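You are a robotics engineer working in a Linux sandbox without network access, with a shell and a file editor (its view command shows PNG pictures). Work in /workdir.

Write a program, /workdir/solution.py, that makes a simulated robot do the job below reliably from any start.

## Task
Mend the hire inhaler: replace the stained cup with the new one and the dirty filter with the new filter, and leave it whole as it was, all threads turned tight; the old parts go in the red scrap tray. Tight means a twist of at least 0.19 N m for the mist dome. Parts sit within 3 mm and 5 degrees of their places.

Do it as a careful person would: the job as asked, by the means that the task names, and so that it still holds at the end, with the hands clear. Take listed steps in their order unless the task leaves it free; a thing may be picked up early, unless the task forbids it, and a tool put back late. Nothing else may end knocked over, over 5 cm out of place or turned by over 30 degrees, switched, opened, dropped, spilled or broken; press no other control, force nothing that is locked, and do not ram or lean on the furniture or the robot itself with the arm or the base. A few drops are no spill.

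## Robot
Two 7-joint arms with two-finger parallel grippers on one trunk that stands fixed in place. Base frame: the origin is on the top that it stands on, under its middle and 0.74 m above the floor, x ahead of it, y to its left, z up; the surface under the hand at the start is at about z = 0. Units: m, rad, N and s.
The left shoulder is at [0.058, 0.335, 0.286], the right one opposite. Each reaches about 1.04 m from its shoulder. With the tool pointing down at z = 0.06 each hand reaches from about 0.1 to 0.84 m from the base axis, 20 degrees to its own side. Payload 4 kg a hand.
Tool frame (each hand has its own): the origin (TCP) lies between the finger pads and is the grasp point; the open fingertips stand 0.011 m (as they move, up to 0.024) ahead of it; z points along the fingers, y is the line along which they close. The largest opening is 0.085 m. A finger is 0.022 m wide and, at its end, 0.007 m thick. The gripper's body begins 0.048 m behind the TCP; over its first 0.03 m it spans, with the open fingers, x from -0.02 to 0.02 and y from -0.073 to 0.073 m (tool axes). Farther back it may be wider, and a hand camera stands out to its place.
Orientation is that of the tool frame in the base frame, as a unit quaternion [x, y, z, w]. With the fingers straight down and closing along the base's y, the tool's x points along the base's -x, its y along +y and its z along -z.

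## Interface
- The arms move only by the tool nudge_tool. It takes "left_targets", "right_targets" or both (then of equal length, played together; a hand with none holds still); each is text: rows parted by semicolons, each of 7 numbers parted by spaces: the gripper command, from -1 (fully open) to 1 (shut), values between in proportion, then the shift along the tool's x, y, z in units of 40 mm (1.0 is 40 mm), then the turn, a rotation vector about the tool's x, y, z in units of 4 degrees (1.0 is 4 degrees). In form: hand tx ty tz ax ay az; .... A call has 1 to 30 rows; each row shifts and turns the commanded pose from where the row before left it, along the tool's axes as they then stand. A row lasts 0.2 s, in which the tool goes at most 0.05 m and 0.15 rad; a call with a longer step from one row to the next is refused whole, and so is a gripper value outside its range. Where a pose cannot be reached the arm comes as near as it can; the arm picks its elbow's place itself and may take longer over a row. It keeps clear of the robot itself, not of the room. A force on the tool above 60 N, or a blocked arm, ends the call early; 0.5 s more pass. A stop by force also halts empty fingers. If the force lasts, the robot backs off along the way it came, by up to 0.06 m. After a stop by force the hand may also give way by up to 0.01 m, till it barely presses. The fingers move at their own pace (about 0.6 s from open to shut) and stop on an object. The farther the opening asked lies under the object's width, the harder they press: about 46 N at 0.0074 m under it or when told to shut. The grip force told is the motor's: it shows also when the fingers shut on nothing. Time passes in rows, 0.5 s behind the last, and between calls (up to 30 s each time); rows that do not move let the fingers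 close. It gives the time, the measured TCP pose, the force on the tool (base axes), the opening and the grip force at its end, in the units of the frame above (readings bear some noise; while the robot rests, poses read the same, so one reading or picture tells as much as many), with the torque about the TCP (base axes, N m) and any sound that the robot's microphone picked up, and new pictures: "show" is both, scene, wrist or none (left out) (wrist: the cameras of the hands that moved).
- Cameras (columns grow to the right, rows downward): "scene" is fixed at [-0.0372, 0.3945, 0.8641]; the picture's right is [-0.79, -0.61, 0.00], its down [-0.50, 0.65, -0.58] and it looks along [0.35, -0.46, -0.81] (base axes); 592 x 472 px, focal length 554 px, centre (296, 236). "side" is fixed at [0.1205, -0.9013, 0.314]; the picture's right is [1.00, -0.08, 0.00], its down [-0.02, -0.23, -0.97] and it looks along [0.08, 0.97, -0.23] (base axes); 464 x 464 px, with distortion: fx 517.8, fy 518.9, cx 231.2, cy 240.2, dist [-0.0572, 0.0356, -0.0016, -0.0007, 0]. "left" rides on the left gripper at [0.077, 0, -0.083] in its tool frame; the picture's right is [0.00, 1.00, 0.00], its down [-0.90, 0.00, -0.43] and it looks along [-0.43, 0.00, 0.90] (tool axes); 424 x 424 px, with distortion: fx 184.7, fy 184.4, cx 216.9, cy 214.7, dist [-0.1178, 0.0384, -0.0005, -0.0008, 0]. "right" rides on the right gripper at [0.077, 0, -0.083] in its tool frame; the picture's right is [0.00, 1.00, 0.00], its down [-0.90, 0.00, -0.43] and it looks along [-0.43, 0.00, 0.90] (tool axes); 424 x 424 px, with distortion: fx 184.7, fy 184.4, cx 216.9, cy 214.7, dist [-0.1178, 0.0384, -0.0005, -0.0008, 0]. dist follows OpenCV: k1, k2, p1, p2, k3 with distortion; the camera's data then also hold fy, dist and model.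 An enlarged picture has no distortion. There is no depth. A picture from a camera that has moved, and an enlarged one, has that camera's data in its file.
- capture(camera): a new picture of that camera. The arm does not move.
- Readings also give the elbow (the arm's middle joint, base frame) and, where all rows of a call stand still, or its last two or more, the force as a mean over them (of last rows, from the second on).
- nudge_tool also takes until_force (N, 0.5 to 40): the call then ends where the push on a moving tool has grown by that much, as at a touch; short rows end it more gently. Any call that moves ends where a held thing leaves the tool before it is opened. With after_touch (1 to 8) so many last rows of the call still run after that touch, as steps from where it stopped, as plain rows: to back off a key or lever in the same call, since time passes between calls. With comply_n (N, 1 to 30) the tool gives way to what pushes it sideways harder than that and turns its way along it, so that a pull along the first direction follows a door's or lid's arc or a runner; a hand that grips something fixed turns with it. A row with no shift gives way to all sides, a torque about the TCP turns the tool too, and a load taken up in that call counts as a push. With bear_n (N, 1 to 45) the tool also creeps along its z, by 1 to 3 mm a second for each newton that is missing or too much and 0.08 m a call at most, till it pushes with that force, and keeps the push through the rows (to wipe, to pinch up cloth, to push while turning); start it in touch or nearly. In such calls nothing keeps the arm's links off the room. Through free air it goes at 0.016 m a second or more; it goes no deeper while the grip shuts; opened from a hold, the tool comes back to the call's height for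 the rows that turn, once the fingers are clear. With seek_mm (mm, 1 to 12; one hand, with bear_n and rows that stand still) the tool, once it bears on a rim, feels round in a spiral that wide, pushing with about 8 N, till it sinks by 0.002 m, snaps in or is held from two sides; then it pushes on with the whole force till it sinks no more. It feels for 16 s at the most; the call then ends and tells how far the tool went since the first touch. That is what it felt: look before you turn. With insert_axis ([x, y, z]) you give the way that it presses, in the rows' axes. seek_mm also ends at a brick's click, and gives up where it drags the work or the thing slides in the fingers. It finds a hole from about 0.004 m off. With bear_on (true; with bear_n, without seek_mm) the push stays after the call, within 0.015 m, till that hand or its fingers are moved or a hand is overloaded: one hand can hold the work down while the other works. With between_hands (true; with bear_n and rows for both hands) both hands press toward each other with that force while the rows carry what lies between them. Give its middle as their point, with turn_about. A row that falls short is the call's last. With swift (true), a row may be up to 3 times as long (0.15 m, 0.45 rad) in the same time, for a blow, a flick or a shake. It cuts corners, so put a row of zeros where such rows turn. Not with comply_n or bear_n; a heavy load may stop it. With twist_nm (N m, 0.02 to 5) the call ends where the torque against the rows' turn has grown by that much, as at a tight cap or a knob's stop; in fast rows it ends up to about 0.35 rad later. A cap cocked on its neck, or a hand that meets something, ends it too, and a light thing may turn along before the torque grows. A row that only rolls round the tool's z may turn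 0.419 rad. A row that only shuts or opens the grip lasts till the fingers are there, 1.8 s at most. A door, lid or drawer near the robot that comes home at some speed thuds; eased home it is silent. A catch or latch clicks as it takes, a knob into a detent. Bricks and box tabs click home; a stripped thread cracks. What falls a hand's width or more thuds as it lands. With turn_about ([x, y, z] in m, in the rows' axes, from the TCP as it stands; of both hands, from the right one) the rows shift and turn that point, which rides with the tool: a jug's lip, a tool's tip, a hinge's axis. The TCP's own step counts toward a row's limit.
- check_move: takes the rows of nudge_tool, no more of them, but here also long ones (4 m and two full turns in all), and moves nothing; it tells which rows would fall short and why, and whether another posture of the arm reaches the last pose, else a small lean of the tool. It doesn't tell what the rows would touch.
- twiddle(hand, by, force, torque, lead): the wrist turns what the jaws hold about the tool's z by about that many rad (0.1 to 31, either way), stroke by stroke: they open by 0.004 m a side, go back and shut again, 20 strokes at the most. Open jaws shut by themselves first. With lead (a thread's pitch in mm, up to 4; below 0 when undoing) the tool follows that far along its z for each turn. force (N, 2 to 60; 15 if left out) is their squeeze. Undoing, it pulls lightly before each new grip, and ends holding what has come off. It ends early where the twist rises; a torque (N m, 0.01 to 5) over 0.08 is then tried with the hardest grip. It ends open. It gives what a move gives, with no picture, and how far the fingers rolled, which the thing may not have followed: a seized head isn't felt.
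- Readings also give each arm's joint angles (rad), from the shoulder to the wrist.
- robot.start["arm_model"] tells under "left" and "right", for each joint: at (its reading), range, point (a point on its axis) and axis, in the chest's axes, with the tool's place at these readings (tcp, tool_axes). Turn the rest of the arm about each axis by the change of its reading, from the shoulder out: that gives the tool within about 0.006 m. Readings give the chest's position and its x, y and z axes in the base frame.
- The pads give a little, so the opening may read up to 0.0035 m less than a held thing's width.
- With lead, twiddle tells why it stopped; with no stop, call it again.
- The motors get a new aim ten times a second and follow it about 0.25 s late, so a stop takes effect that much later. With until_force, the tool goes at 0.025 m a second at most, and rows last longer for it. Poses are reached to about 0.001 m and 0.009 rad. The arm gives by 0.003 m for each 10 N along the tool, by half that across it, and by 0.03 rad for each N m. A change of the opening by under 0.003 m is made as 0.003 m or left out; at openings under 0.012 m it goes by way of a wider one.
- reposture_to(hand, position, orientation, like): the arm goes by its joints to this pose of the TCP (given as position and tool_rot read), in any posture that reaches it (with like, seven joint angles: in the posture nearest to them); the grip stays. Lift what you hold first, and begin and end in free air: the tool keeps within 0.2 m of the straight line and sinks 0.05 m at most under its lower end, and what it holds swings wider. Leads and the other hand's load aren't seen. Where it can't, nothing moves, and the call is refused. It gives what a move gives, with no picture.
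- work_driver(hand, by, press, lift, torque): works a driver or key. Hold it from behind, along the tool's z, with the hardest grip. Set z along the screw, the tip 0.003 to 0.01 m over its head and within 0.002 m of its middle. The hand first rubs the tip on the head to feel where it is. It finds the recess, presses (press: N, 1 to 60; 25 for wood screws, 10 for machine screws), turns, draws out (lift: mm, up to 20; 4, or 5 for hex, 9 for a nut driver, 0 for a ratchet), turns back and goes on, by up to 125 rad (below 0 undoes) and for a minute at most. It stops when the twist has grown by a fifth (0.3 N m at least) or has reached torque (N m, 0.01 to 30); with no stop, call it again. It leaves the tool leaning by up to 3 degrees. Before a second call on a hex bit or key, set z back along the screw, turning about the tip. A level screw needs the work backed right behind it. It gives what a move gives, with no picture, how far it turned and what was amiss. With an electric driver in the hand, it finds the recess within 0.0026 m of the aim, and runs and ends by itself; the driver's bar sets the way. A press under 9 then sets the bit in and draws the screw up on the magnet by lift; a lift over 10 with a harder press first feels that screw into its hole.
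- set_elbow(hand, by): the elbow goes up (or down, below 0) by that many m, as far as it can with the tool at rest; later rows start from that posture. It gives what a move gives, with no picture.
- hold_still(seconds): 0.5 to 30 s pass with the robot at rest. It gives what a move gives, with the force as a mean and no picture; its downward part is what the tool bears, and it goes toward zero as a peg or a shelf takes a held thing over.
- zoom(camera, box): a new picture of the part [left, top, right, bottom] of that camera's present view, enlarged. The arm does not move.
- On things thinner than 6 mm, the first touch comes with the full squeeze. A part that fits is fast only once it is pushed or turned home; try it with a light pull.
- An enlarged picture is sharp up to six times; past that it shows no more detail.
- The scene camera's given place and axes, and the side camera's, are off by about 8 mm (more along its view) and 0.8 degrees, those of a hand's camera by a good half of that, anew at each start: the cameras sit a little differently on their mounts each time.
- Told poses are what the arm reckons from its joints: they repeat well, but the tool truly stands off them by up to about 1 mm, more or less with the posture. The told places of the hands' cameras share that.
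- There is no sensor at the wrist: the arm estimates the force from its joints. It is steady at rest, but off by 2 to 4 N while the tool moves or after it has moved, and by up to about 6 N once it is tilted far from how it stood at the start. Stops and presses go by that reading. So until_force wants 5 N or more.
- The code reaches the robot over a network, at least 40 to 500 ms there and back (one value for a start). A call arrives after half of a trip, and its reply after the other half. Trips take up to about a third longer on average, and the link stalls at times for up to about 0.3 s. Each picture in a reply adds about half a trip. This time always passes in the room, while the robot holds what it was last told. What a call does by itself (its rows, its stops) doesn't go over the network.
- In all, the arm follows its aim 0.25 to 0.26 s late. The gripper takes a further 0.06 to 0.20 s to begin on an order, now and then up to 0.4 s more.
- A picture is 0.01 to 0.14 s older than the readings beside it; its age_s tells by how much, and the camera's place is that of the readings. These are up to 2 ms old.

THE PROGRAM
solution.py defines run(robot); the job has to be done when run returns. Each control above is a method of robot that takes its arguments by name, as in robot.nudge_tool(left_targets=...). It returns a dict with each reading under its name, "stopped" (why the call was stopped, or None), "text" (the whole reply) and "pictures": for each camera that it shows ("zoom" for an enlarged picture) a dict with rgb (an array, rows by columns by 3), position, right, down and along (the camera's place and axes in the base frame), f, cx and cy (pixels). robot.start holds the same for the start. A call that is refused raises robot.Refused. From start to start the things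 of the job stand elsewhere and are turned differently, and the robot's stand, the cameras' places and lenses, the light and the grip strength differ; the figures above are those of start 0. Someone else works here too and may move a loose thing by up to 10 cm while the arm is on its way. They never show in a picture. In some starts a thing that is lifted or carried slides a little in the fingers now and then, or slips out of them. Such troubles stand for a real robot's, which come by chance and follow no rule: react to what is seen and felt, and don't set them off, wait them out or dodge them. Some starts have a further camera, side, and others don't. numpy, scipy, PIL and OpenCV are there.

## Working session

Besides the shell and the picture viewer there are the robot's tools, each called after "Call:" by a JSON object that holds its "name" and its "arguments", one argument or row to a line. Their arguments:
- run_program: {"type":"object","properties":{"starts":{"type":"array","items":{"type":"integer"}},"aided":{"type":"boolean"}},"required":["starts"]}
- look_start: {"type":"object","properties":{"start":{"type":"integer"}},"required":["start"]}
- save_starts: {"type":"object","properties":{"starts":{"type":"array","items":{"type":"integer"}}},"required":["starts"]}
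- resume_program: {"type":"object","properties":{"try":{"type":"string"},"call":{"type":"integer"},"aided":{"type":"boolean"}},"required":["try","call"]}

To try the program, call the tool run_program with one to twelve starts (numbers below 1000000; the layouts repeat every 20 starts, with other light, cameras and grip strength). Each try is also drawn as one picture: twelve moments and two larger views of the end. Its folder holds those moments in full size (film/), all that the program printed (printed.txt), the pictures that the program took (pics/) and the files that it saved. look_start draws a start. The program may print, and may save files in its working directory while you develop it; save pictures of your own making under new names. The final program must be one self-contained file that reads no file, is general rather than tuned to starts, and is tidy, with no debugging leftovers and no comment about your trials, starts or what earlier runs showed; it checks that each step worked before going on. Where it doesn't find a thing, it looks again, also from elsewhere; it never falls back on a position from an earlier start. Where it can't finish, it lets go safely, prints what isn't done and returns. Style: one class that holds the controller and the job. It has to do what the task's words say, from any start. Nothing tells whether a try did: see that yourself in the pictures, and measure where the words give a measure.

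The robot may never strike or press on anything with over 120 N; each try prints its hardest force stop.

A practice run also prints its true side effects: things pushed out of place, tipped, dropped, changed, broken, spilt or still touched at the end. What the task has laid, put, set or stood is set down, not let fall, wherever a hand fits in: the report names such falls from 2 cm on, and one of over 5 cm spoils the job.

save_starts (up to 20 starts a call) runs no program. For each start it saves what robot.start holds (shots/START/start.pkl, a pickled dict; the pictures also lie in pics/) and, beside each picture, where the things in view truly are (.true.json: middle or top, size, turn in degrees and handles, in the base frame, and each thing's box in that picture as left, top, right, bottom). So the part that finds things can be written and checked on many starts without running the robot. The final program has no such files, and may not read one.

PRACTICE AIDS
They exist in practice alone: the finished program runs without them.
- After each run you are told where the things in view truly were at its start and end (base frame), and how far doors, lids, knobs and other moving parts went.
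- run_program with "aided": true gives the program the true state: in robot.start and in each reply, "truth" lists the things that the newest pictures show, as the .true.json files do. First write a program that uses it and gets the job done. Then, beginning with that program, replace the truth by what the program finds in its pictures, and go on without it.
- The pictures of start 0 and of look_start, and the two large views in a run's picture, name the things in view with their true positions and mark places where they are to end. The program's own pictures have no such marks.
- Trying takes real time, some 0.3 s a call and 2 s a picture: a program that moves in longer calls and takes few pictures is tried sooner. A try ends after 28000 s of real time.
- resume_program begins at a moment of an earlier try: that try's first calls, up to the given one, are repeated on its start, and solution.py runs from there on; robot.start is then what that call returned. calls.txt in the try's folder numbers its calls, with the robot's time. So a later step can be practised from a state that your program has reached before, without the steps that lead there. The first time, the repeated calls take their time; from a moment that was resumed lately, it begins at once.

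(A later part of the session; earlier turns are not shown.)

View /workdir/runs/037_start167/film.png

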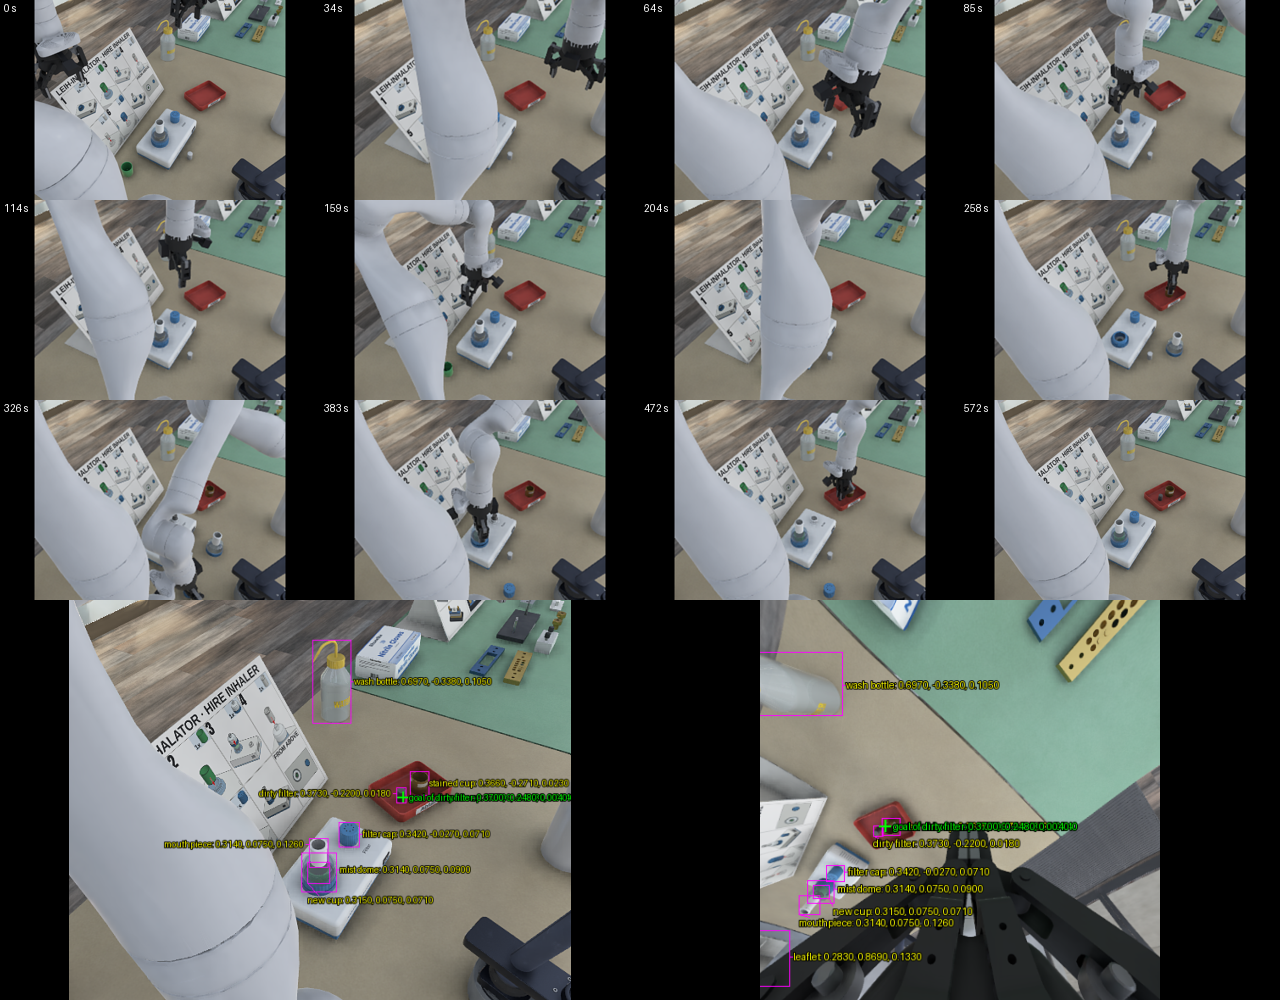

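Call:
{"name": "run_program", "arguments": {
  "starts": [168,169,170,171,172,173,174,175,176,177,178,179]
}}

```text
start 168: the program ran to its end; ended at 545 s after 380 calls; force stops 0; side effects: none; picture: runs/038_start168/film.png
truly, at the start (base frame, m): new cup middle [0.263, 0.368, 0.019], turned -115.0 degrees; new filter middle [0.16, 0.307, 0.014], turned -168.0 degrees; mist dome middle [0.341, 0.117, 0.09], turned -91.0 degrees; mouthpiece middle [0.341, 0.117, 0.126], turned -91.0 degrees; filter cap middle [0.339, 0.012, 0.071], turned -91.0 degrees; stained cup middle [0.341, 0.117, 0.071], turned -91.0 degrees; red scrap tray top [0.358, -0.24, 0.004], turned -104.0 degrees; leaflet middle [0.549, 0.167, 0.133], turned -93.0 degrees; hire inhaler middle [0.336, 0.072, 0.037], turned -91.0 degrees; sea salt spray box middle [0.63, 0.481, 0.075], turned -95.0 degrees; sea salt spray box middle [0.626, 0.566, 0.075], turned -88.0 degrees; scrap tray middle [0.358, -0.24, 0.014], turned -104.0 degrees
truly, at the end (base frame, m): new cup middle [0.342, 0.117, 0.071], turned -165.0 degrees; new filter middle [0.34, 0.013, 0.066], turned -68.0 degrees; mist dome middle [0.341, 0.117, 0.09], turned -179.0 degrees; mouthpiece middle [0.341, 0.117, 0.126], turned -179.0 degrees; filter cap middle [0.339, 0.012, 0.071], turned 19.0 degrees; stained cup middle [0.365, -0.219, 0.023], turned 169.0 degrees; dirty filter middle [0.352, -0.266, 0.018], turned -60.0 degrees; red scrap tray top [0.358, -0.24, 0.004], turned -104.0 degrees; sea salt spray box middle [0.626, 0.566, 0.075], turned -88.0 degrees; sea salt spray box middle [0.63, 0.481, 0.075], turned -95.0 degrees; wash bottle middle [0.596, -0.384, 0.105], turned -116.0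 degrees; box of nitrile gloves middle [0.579, -0.708, 0.033], turned -87.0 degrees; leaflet middle [0.533, 0.889, 0.133], turned 179.0 degrees
The mist dome took a twist of 0.79 N m.
The inhaler is mended.

start 169: the program ran to its end; ended at 567 s after 382 calls; force stops 0; side effects: none; picture: runs/038_start169/film.png
truly, at the start (base frame, m): new cup middle [0.367, 0.222, 0.019], turned -113.0 degrees; new filter middle [0.453, 0.241, 0.014], turned -42.0 degrees; mist dome middle [0.39, 0.112, 0.09], turned -91.0 degrees; mouthpiece middle [0.39, 0.112, 0.126], turned -91.0 degrees; filter cap middle [0.389, 0.007, 0.071], turned -91.0 degrees; stained cup middle [0.39, 0.112, 0.071], turned -91.0 degrees; red scrap tray top [0.395, -0.18, 0.004], turned -77.0 degrees; hire inhaler middle [0.385, 0.067, 0.037], turned -91.0 degrees; scrap tray middle [0.395, -0.18, 0.014], turned -77.0 degrees; leaflet middle [0.624, 0.124, 0.133], turned -91.0 degrees; sea salt spray box middle [0.675, 0.479, 0.075], turned -95.0 degrees; sea salt spray box middle [0.67, 0.564, 0.075], turned -88.0 degrees
truly, at the end (base frame, m): new cup middle [0.39, 0.112, 0.071], turned -82.0 degrees; new filter middle [0.389, 0.007, 0.066], turned -72.0 degrees; mist dome middle [0.39, 0.112, 0.09], turned -169.0 degrees; mouthpiece middle [0.39, 0.112, 0.126], turned -169.0 degrees; filter cap middle [0.389, 0.007, 0.071], turned 16.0 degrees; stained cup middle [0.387, -0.156, 0.023], turned -91.0 degrees; dirty filter middle [0.404, -0.203, 0.018], turned -30.0 degrees; red scrap tray top [0.395, -0.18, 0.004], turned -77.0 degrees; sea salt spray box middle [0.67, 0.564, 0.075], turned -88.0 degrees; sea salt spray box middle [0.675, 0.479, 0.075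], turned -95.0 degrees; wash bottle middle [0.65, -0.387, 0.105], turned -116.0 degrees; box of nitrile gloves middle [0.637, -0.711, 0.033], turned -87.0 degrees
The mist dome took a twist of 0.82 N m.
The inhaler is mended.

start 170: the program ran to its end; ended at 720 s after 386 calls; force stops 0; side effects: none; picture: runs/038_start170/film.png
truly, at the start (base frame, m): new cup middle [0.063, 0.126, 0.019], turned -2.0 degrees; new filter middle [0.078, -0.037, 0.014], turned -16.0 degrees; mist dome middle [0.221, 0.015, 0.09], turned -45.0 degrees; mouthpiece middle [0.221, 0.015, 0.126], turned -45.0 degrees; filter cap middle [0.295, -0.059, 0.071], turned -45.0 degrees; stained cup middle [0.221, 0.015, 0.071], turned -45.0 degrees; red scrap tray top [0.335, -0.337, 0.004], turned -10.0 degrees; leaflet middle [0.36, 0.153, 0.133], turned -39.0 degrees; scrap tray middle [0.335, -0.337, 0.014], turned -10.0 degrees; wash bottle middle [0.758, -0.15, 0.105], turned -70.0 degrees; hire inhaler middle [0.249, -0.02, 0.037], turned -45.0 degrees
truly, at the end (base frame, m): new cup middle [0.222, 0.015, 0.071], turned -37.0 degrees; new filter middle [0.296, -0.06, 0.066], turned -16.0 degrees; mist dome middle [0.221, 0.015, 0.09], turned -131.0 degrees; mouthpiece middle [0.221, 0.015, 0.126], turned -131.0 degrees; filter cap middle [0.295, -0.059, 0.071], turned -12.0 degrees; stained cup middle [0.361, -0.339, 0.023], turned -75.0 degrees; dirty filter middle [0.316, -0.332, 0.018], turned -105.0 degrees; red scrap tray top [0.335, -0.337, 0.004], turned -10.0 degrees; sea salt spray box middle [0.16, 0.476, 0.075], turned -49.0 degrees; scrap tray middle [0.335, -0.337, 0.014], turned -10.0 degrees; sea salt spray box middle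 [0.096, 0.532, 0.075], turned -42.0 degrees
The mist dome took a twist of 0.74 N m.
The inhaler is mended.

start 171: the program ran to its end; ended at 634 s after 379 calls; force stops 0; side effects: none; picture: runs/038_start171/film.png
truly, at the start (base frame, m): new cup middle [0.429, -0.056, 0.019], turned -120.0 degrees; new filter middle [0.278, 0.151, 0.014], turned -54.0 degrees; mist dome middle [0.379, 0.134, 0.09], turned -86.0 degrees; mouthpiece middle [0.379, 0.134, 0.126], turned -86.0 degrees; filter cap middle [0.386, 0.029, 0.071], turned -86.0 degrees; stained cup middle [0.379, 0.134, 0.071], turned -86.0 degrees; red scrap tray top [0.442, -0.236, 0.004], turned -87.0 degrees; leaflet middle [0.615, 0.147, 0.133], turned -86.0 degrees; scrap tray middle [0.442, -0.236, 0.014], turned -87.0 degrees; hire inhaler middle [0.377, 0.089, 0.037], turned -86.0 degrees; wash bottle middle [0.675, -0.344, 0.105], turned -111.0 degrees
truly, at the end (base frame, m): new cup middle [0.38, 0.134, 0.071], turned -140.0 degrees; new filter middle [0.385, 0.029, 0.066], turned 175.0 degrees; mist dome middle [0.379, 0.134, 0.09], turned -169.0 degrees; mouthpiece middle [0.379, 0.134, 0.126], turned -169.0 degrees; filter cap middle [0.386, 0.029, 0.071], turned 54.0 degrees; stained cup middle [0.44, -0.212, 0.023], turned -96.0 degrees; dirty filter middle [0.438, -0.266, 0.018], turned -46.0 degrees; red scrap tray top [0.442, -0.236, 0.004], turned -87.0 degrees; sea salt spray box middle [0.624, 0.606, 0.075], turned -83.0 degrees; sea salt spray box middle [0.635, 0.521, 0.075], turned -90.0 degrees; wash bottle middle [0.675, -0.344, 0.105], turned -111.0 degrees; box of nitrile gloves middle [0.686, -0.668, 0.033], turned -82.0 degrees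; pouring frame middle [0.447, -0.844, 0.005], turned -88.0 degrees
The mist dome took a twist of 0.91 N m.
The inhaler is mended.

start 172: the program ran to its end; ended at 535 s after 373 calls; force stops 0; side effects: none; picture: runs/038_start172/film.png
truly, at the start (base frame, m): new cup middle [0.292, 0.18, 0.019], turned 145.0 degrees; new filter middle [0.316, 0.29, 0.014], turned 124.0 degrees; mist dome middle [0.338, 0.065, 0.09], turned -85.0 degrees; mouthpiece middle [0.338, 0.065, 0.126], turned -85.0 degrees; filter cap middle [0.347, -0.039, 0.071], turned -85.0 degrees; stained cup middle [0.338, 0.065, 0.071], turned -85.0 degrees; red scrap tray top [0.447, -0.257, 0.004], turned -62.0 degrees; hire inhaler middle [0.337, 0.02, 0.037], turned -85.0 degrees; leaflet middle [0.577, 0.074, 0.133], turned -85.0 degrees; scrap tray middle [0.447, -0.257, 0.014], turned -62.0 degrees
truly, at the end (base frame, m): new cup middle [0.338, 0.066, 0.071], turned 125.0 degrees; new filter middle [0.347, -0.039, 0.066], turned 104.0 degrees; mist dome middle [0.337, 0.065, 0.09], turned 143.0 degrees; mouthpiece middle [0.337, 0.065, 0.126], turned 143.0 degrees; filter cap middle [0.347, -0.039, 0.071], turned 59.0 degrees; stained cup middle [0.462, -0.28, 0.023], turned -55.0 degrees; dirty filter middle [0.431, -0.242, 0.018], turned 176.0 degrees; red scrap tray top [0.447, -0.257, 0.004], turned -62.0 degrees; sea salt spray box middle [0.568, 0.544, 0.075], turned -82.0 degrees; sea salt spray box middle [0.582, 0.46, 0.075], turned -89.0 degrees; wash bottle middle [0.648, -0.403, 0.105], turned -110.0 degrees; leaflet middle [0.439, 0.855, 0.133], turned -175.0 degrees; box of nitrile gloves middle [0.669, -0.727, 0.033], turned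 -81.0 degrees; scrap tray middle [0.447, -0.257, 0.014], turned -62.0 degrees
The mist dome took a twist of 0.60 N m.
The inhaler is mended.

start 173: the program ran to its end; ended at 599 s after 383 calls; force stops 0; side effects: none; picture: runs/038_start173/film.png
truly, at the start (base frame, m): new cup middle [0.18, 0.309, 0.019], turned -11.0 degrees; new filter middle [0.112, 0.179, 0.014], turned -103.0 degrees; mist dome middle [0.24, 0.08, 0.09], turned -59.0 degrees; mouthpiece middle [0.24, 0.08, 0.126], turned -59.0 degrees; filter cap middle [0.294, -0.011, 0.071], turned -59.0 degrees; stained cup middle [0.24, 0.08, 0.071], turned -59.0 degrees; red scrap tray top [0.253, -0.273, 0.004], turned -56.0 degrees; leaflet middle [0.457, 0.133, 0.133], turned -55.0 degrees; hire inhaler middle [0.259, 0.038, 0.037], turned -59.0 degrees; sea salt spray box middle [0.293, 0.541, 0.075], turned -63.0 degrees; scrap tray middle [0.253, -0.273, 0.014], turned -56.0 degrees; sea salt spray box middle [0.244, 0.611, 0.075], turned -56.0 degrees; wash bottle middle [0.721, -0.211, 0.105], turned -84.0 degrees
truly, at the end (base frame, m): new cup middle [0.241, 0.081, 0.071], turned 87.0 degrees; new filter middle [0.294, -0.01, 0.066], turned -103.0 degrees; mist dome middle [0.24, 0.08, 0.09], turned -141.0 degrees; mouthpiece middle [0.24, 0.08, 0.126], turned -141.0 degrees; filter cap middle [0.294, -0.01, 0.071], turned 40.0 degrees; stained cup middle [0.245, -0.255, 0.023], turned -110.0 degrees; dirty filter middle [0.262, -0.294, 0.018], turned -59.0 degrees; red scrap tray top [0.253, -0.273, 0.004], turned -56.0 degrees; sea salt spray box middle [0.293, 0.541, 0.075], turned -63.0 degrees; sea salt spray box middle [0.244, 0.611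, 0.075], turned -56.0 degrees
The mist dome took a twist of 0.90 N m.
The inhaler is mended.

start 174: the program ran to its end; ended at 536 s after 380 calls; force stops 0; side effects: none; picture: runs/038_start174/film.png
truly, at the start (base frame, m): new cup middle [0.381, 0.245, 0.019], turned 51.0 degrees; new filter middle [0.248, 0.102, 0.014], turned 132.0 degrees; mist dome middle [0.367, 0.05, 0.09], turned -103.0 degrees; mouthpiece middle [0.367, 0.05, 0.126], turned -103.0 degrees; filter cap middle [0.343, -0.052, 0.071], turned -103.0 degrees; stained cup middle [0.367, 0.05, 0.071], turned -103.0 degrees; red scrap tray top [0.198, -0.201, 0.004], turned -106.0 degrees; leaflet middle [0.561, 0.082, 0.133], turned -106.0 degrees; sea salt spray box middle [0.725, 0.347, 0.075], turned -107.0 degrees; hire inhaler middle [0.352, 0.008, 0.037], turned -103.0 degrees; sea salt spray box middle [0.738, 0.431, 0.075], turned -100.0 degrees; scrap tray middle [0.198, -0.201, 0.014], turned -106.0 degrees
truly, at the end (base frame, m): new cup middle [0.367, 0.051, 0.071], turned 21.0 degrees; new filter middle [0.343, -0.052, 0.066], turned 133.0 degrees; mist dome middle [0.367, 0.051, 0.09], turned 175.0 degrees; mouthpiece middle [0.367, 0.051, 0.126], turned 175.0 degrees; filter cap middle [0.343, -0.052, 0.071], turned -5.0 degrees; stained cup middle [0.204, -0.178, 0.023], turned -36.0 degrees; dirty filter middle [0.194, -0.227, 0.018], turned -143.0 degrees; red scrap tray top [0.198, -0.202, 0.004], turned -106.0 degrees; wash bottle middle [0.512, -0.493, 0.105], turned -128.0 degrees; box of nitrile gloves middle [0.27, 0.756, 0.033], turned 161.0 degrees; box of nitrile gloves middle [0.428, -0.806, 0.033], turned -99.0 degrees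; sea salt spray box middle [0.738, 0.431, 0.075], turned -100.0 degrees
The mist dome took a twist of 0.68 N m.
The inhaler is mended.

start 175: the program ran to its end; ended at 738 s after 432 calls; force stops 0; side effects: none; picture: runs/038_start175/film.png
truly, at the start (base frame, m): new cup middle [0.323, 0.308, 0.019], turned -41.0 degrees; new filter middle [0.399, 0.206, 0.014], turned -85.0 degrees; mist dome middle [0.385, 0.108, 0.09], turned -91.0 degrees; mouthpiece middle [0.385, 0.108, 0.126], turned -91.0 degrees; filter cap middle [0.383, 0.003, 0.071], turned -91.0 degrees; stained cup middle [0.385, 0.108, 0.071], turned -91.0 degrees; red scrap tray top [0.301, -0.193, 0.004], turned -109.0 degrees; hire inhaler middle [0.379, 0.063, 0.037], turned -91.0 degrees; leaflet middle [0.598, 0.02, 0.133], turned -90.0 degrees; scrap tray middle [0.301, -0.193, 0.014], turned -109.0 degrees; sea salt spray box middle [0.673, 0.473, 0.075], turned -95.0 degrees; sea salt spray box middle [0.668, 0.558, 0.075], turned -88.0 degrees
truly, at the end (base frame, m): new cup middle [0.386, 0.109, 0.071], turned -57.0 degrees; new filter middle [0.383, 0.003, 0.066], turned 135.0 degrees; mist dome middle [0.385, 0.108, 0.09], turned 138.0 degrees; mouthpiece middle [0.385, 0.108, 0.126], turned 138.0 degrees; filter cap middle [0.383, 0.003, 0.071], turned 19.0 degrees; stained cup middle [0.294, -0.218, 0.023], turned -131.0 degrees; dirty filter middle [0.31, -0.172, 0.018], turned -70.0 degrees; red scrap tray top [0.301, -0.193, 0.004], turned -109.0 degrees; sea salt spray box middle [0.668, 0.558, 0.075], turned -88.0 degrees; wash bottle middle [0.641, -0.392, 0.105], turned -116.0 degrees; box of nitrile gloves middle [0.625,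 -0.716, 0.033], turned -87.0 degrees
Trouble: the new cup is not where it was.
The mist dome took a twist of 0.87 N m.
The inhaler is mended.

start 176: the program ran to its end; ended at 559 s after 376 calls; force stops 0; side effects: none; picture: runs/038_start176/film.png
truly, at the start (base frame, m): new cup middle [0.304, 0.248, 0.019], turned -126.0 degrees; new filter middle [0.236, 0.146, 0.014], turned 84.0 degrees; mist dome middle [0.401, -0.058, 0.09], turned -83.0 degrees; mouthpiece middle [0.401, -0.058, 0.126], turned -83.0 degrees; filter cap middle [0.415, -0.163, 0.071], turned -83.0 degrees; stained cup middle [0.401, -0.058, 0.071], turned -83.0 degrees; red scrap tray top [0.285, -0.32, 0.004], turned -81.0 degrees; hire inhaler middle [0.402, -0.104, 0.037], turned -83.0 degrees; leaflet middle [0.604, 0.037, 0.133], turned -76.0 degrees; scrap tray middle [0.285, -0.32, 0.014], turned -81.0 degrees; sea salt spray box middle [0.632, 0.345, 0.075], turned -87.0 degrees; sea salt spray box middle [0.616, 0.428, 0.075], turned -80.0 degrees
truly, at the end (base frame, m): new cup middle [0.402, -0.058, 0.071], turned -155.0 degrees; new filter middle [0.415, -0.162, 0.066], turned 45.0 degrees; mist dome middle [0.402, -0.058, 0.09], turned 180.0 degrees; mouthpiece middle [0.402, -0.058, 0.126], turned 180.0 degrees; filter cap middle [0.415, -0.163, 0.071], turned -3.0 degrees; stained cup middle [0.277, -0.296, 0.023], turned -73.0 degrees; dirty filter middle [0.287, -0.339, 0.018], turned 178.0 degrees; red scrap tray top [0.285, -0.321, 0.004], turned -81.0 degrees; leaflet middle [0.475, 0.734, 0.133], turned -173.0 degrees; sea salt spray box middle [0.616, 0.428, 0.075], turned -80.0 degrees; sea salt spray box middle [0.632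, 0.345, 0.075], turned -87.0 degrees; wash bottle middle [0.728, -0.516, 0.105], turned -108.0 degrees; scrap tray middle [0.285, -0.321, 0.014], turned -81.0 degrees
The mist dome took a twist of 0.69 N m.
The inhaler is mended.

start 177: the program ran to its end; ended at 655 s after 385 calls; force stops 0; side effects: none; picture: runs/038_start177/film.png
truly, at the start (base frame, m): new cup middle [0.318, 0.281, 0.019], turned -149.0 degrees; new filter middle [0.4, 0.254, 0.014], turned 51.0 degrees; mist dome middle [0.316, 0.149, 0.09], turned -83.0 degrees; mouthpiece middle [0.316, 0.149, 0.126], turned -83.0 degrees; filter cap middle [0.329, 0.045, 0.071], turned -83.0 degrees; stained cup middle [0.316, 0.149, 0.071], turned -83.0 degrees; red scrap tray top [0.297, -0.204, 0.004], turned -115.0 degrees; sea salt spray box middle [0.548, 0.551, 0.075], turned -87.0 degrees; leaflet middle [0.559, 0.13, 0.133], turned -83.0 degrees; hire inhaler middle [0.316, 0.104, 0.037], turned -83.0 degrees; sea salt spray box middle [0.531, 0.635, 0.075], turned -80.0 degrees; scrap tray middle [0.297, -0.204, 0.014], turned -115.0 degrees
truly, at the end (base frame, m): new cup middle [0.315, 0.149, 0.071], turned -159.0 degrees; new filter middle [0.329, 0.044, 0.066], turned -29.0 degrees; mist dome middle [0.315, 0.149, 0.09], turned 147.0 degrees; mouthpiece middle [0.315, 0.149, 0.126], turned 147.0 degrees; filter cap middle [0.329, 0.045, 0.071], turned 59.0 degrees; stained cup middle [0.288, -0.226, 0.023], turned -123.0 degrees; dirty filter middle [0.309, -0.18, 0.018], turned -72.0 degrees; red scrap tray top [0.297, -0.204, 0.004], turned -115.0 degrees; sea salt spray box middle [0.548, 0.551, 0.075], turned -87.0 degrees; sea salt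 spray box middle [0.531, 0.635, 0.075], turned -80.0 degrees; box of nitrile gloves middle [0.671, -0.633, 0.033], turned -79.0 degrees; wash bottle middle [0.64, -0.31, 0.105], turned -108.0 degrees; pouring frame middle [0.444, -0.823, 0.005], turned -85.0 degrees; tip plate middle [0.354, -0.834, 0.007], turned -80.0 degrees
The mist dome took a twist of 0.86 N m.
The inhaler is mended.

start 178: the program ran to its end; ended at 604 s after 396 calls; force stops 0; side effects: none; picture: runs/038_start178/film.png
truly, at the start (base frame, m): new cup middle [0.104, 0.084, 0.019], turned -69.0 degrees; new filter middle [0.237, 0.229, 0.014], turned -169.0 degrees; mist dome middle [0.293, 0.054, 0.09], turned -77.0 degrees; mouthpiece middle [0.293, 0.054, 0.126], turned -77.0 degrees; filter cap middle [0.318, -0.048, 0.071], turned -77.0 degrees; stained cup middle [0.293, 0.054, 0.071], turned -77.0 degrees; red scrap tray top [0.436, -0.227, 0.004], turned -75.0 degrees; leaflet middle [0.505, 0.11, 0.133], turned -76.0 degrees; sea salt spray box middle [0.481, 0.479, 0.075], turned -81.0 degrees; scrap tray middle [0.436, -0.227, 0.014], turned -75.0 degrees; sea salt spray box middle [0.455, 0.56, 0.075], turned -74.0 degrees; hire inhaler middle [0.299, 0.009, 0.037], turned -77.0 degrees; wash bottle middle [0.666, -0.367, 0.105], turned -102.0 degrees
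truly, at the end (base frame, m): new cup middle [0.293, 0.054, 0.071], turned -105.0 degrees; new filter middle [0.318, -0.048, 0.066], turned 168.0 degrees; mist dome middle [0.293, 0.054, 0.09], turned -161.0 degrees; mouthpiece middle [0.293, 0.054, 0.126], turned -161.0 degrees; filter cap middle [0.318, -0.048, 0.071], turned 28.0 degrees; stained cup middle [0.432, -0.203, 0.023], turned -176.0 degrees; dirty filter middle [0.444, -0.253, 0.018], turned -34.0 degrees; red scrap tray top [0.436, -0.227, 0.004], turned -75.0 degrees; sea salt spray box middle [0.455, 0.56, 0.075], turned -74.0 degrees; sea salt spray box middle [0.481, 0.479, 0.075], turned -81.0 degrees; wash bottle middle [0.666, -0.367, 0.105], turned -102.0 degrees; leaflet middle [0.283, 0.849, 0.133], turned -167.0 degrees; camomile tea box middle [0.633, 0.802, 0.04], turned -171.0 degrees
The mist dome took a twist of 0.32 N m.
Trouble: the mist dome isn't tight.
The mist dome took a twist of 0.94 N m.
The inhaler is mended.

start 179: the program ran to its end; ended at 572 s after 374 calls; force stops 0; side effects: none; picture: runs/038_start179/film.png
truly, at the start (base frame, m): new cup middle [0.324, 0.218, 0.019], turned -11.0 degrees; new filter middle [0.353, 0.058, 0.014], turned 44.0 degrees; mist dome middle [0.395, -0.035, 0.09], turned -90.0 degrees; mouthpiece middle [0.395, -0.035, 0.126], turned -90.0 degrees; filter cap middle [0.394, -0.14, 0.071], turned -90.0 degrees; stained cup middle [0.395, -0.035, 0.071], turned -90.0 degrees; red scrap tray top [0.307, -0.306, 0.004], turned -92.0 degrees; leaflet middle [0.577, 0.05, 0.133], turned -88.0 degrees; scrap tray middle [0.307, -0.306, 0.014], turned -92.0 degrees; hire inhaler middle [0.389, -0.08, 0.037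], turned -90.0 degrees; sea salt spray box middle [0.679, 0.333, 0.075], turned -94.0 degrees; wash bottle middle [0.655, -0.533, 0.105], turned -115.0 degrees; sea salt spray box middle [0.673, 0.418, 0.075], turned -87.0 degrees
truly, at the end (base frame, m): new cup middle [0.394, -0.034, 0.071], turned -31.0 degrees; new filter middle [0.394, -0.139, 0.066], turned -17.0 degrees; mist dome middle [0.394, -0.035, 0.09], turned 148.0 degrees; mouthpiece middle [0.394, -0.035, 0.126], turned 148.0 degrees; filter cap middle [0.394, -0.14, 0.071], turned 0.0 degrees; stained cup middle [0.312, -0.278, 0.023], turned -170.0 degrees; dirty filter middle [0.306, -0.332, 0.018], turned -60.0 degrees; red scrap tray top [0.307, -0.306, 0.004], turned -92.0 degrees; wash bottle middle [0.655, -0.533, 0.105], turned -115.0 degrees; leaflet middle [0.576, 0.74, 0.133], turned 180.0 degrees; sea salt spray box middle [0.673, 0.418, 0.075], turned -87.0 degrees; box of nitrile gloves middle [0.145, 0.632, 0.033], turned 174.0 degrees; scrap tray middle [0.307, -0.306, 0.014], turned -92.0 degrees; sea salt spray box middle [0.679, 0.333, 0.075], turned -94.0 degrees
The mist dome took a twist of 0.95 N m.
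The inhaler is mended.
```

```bash
cd /workdir && cmp solution.py runs/038_start179/solution.py && echo "solution.py is the version that was tried"
```

```text
solution.py is the version that was tried
```

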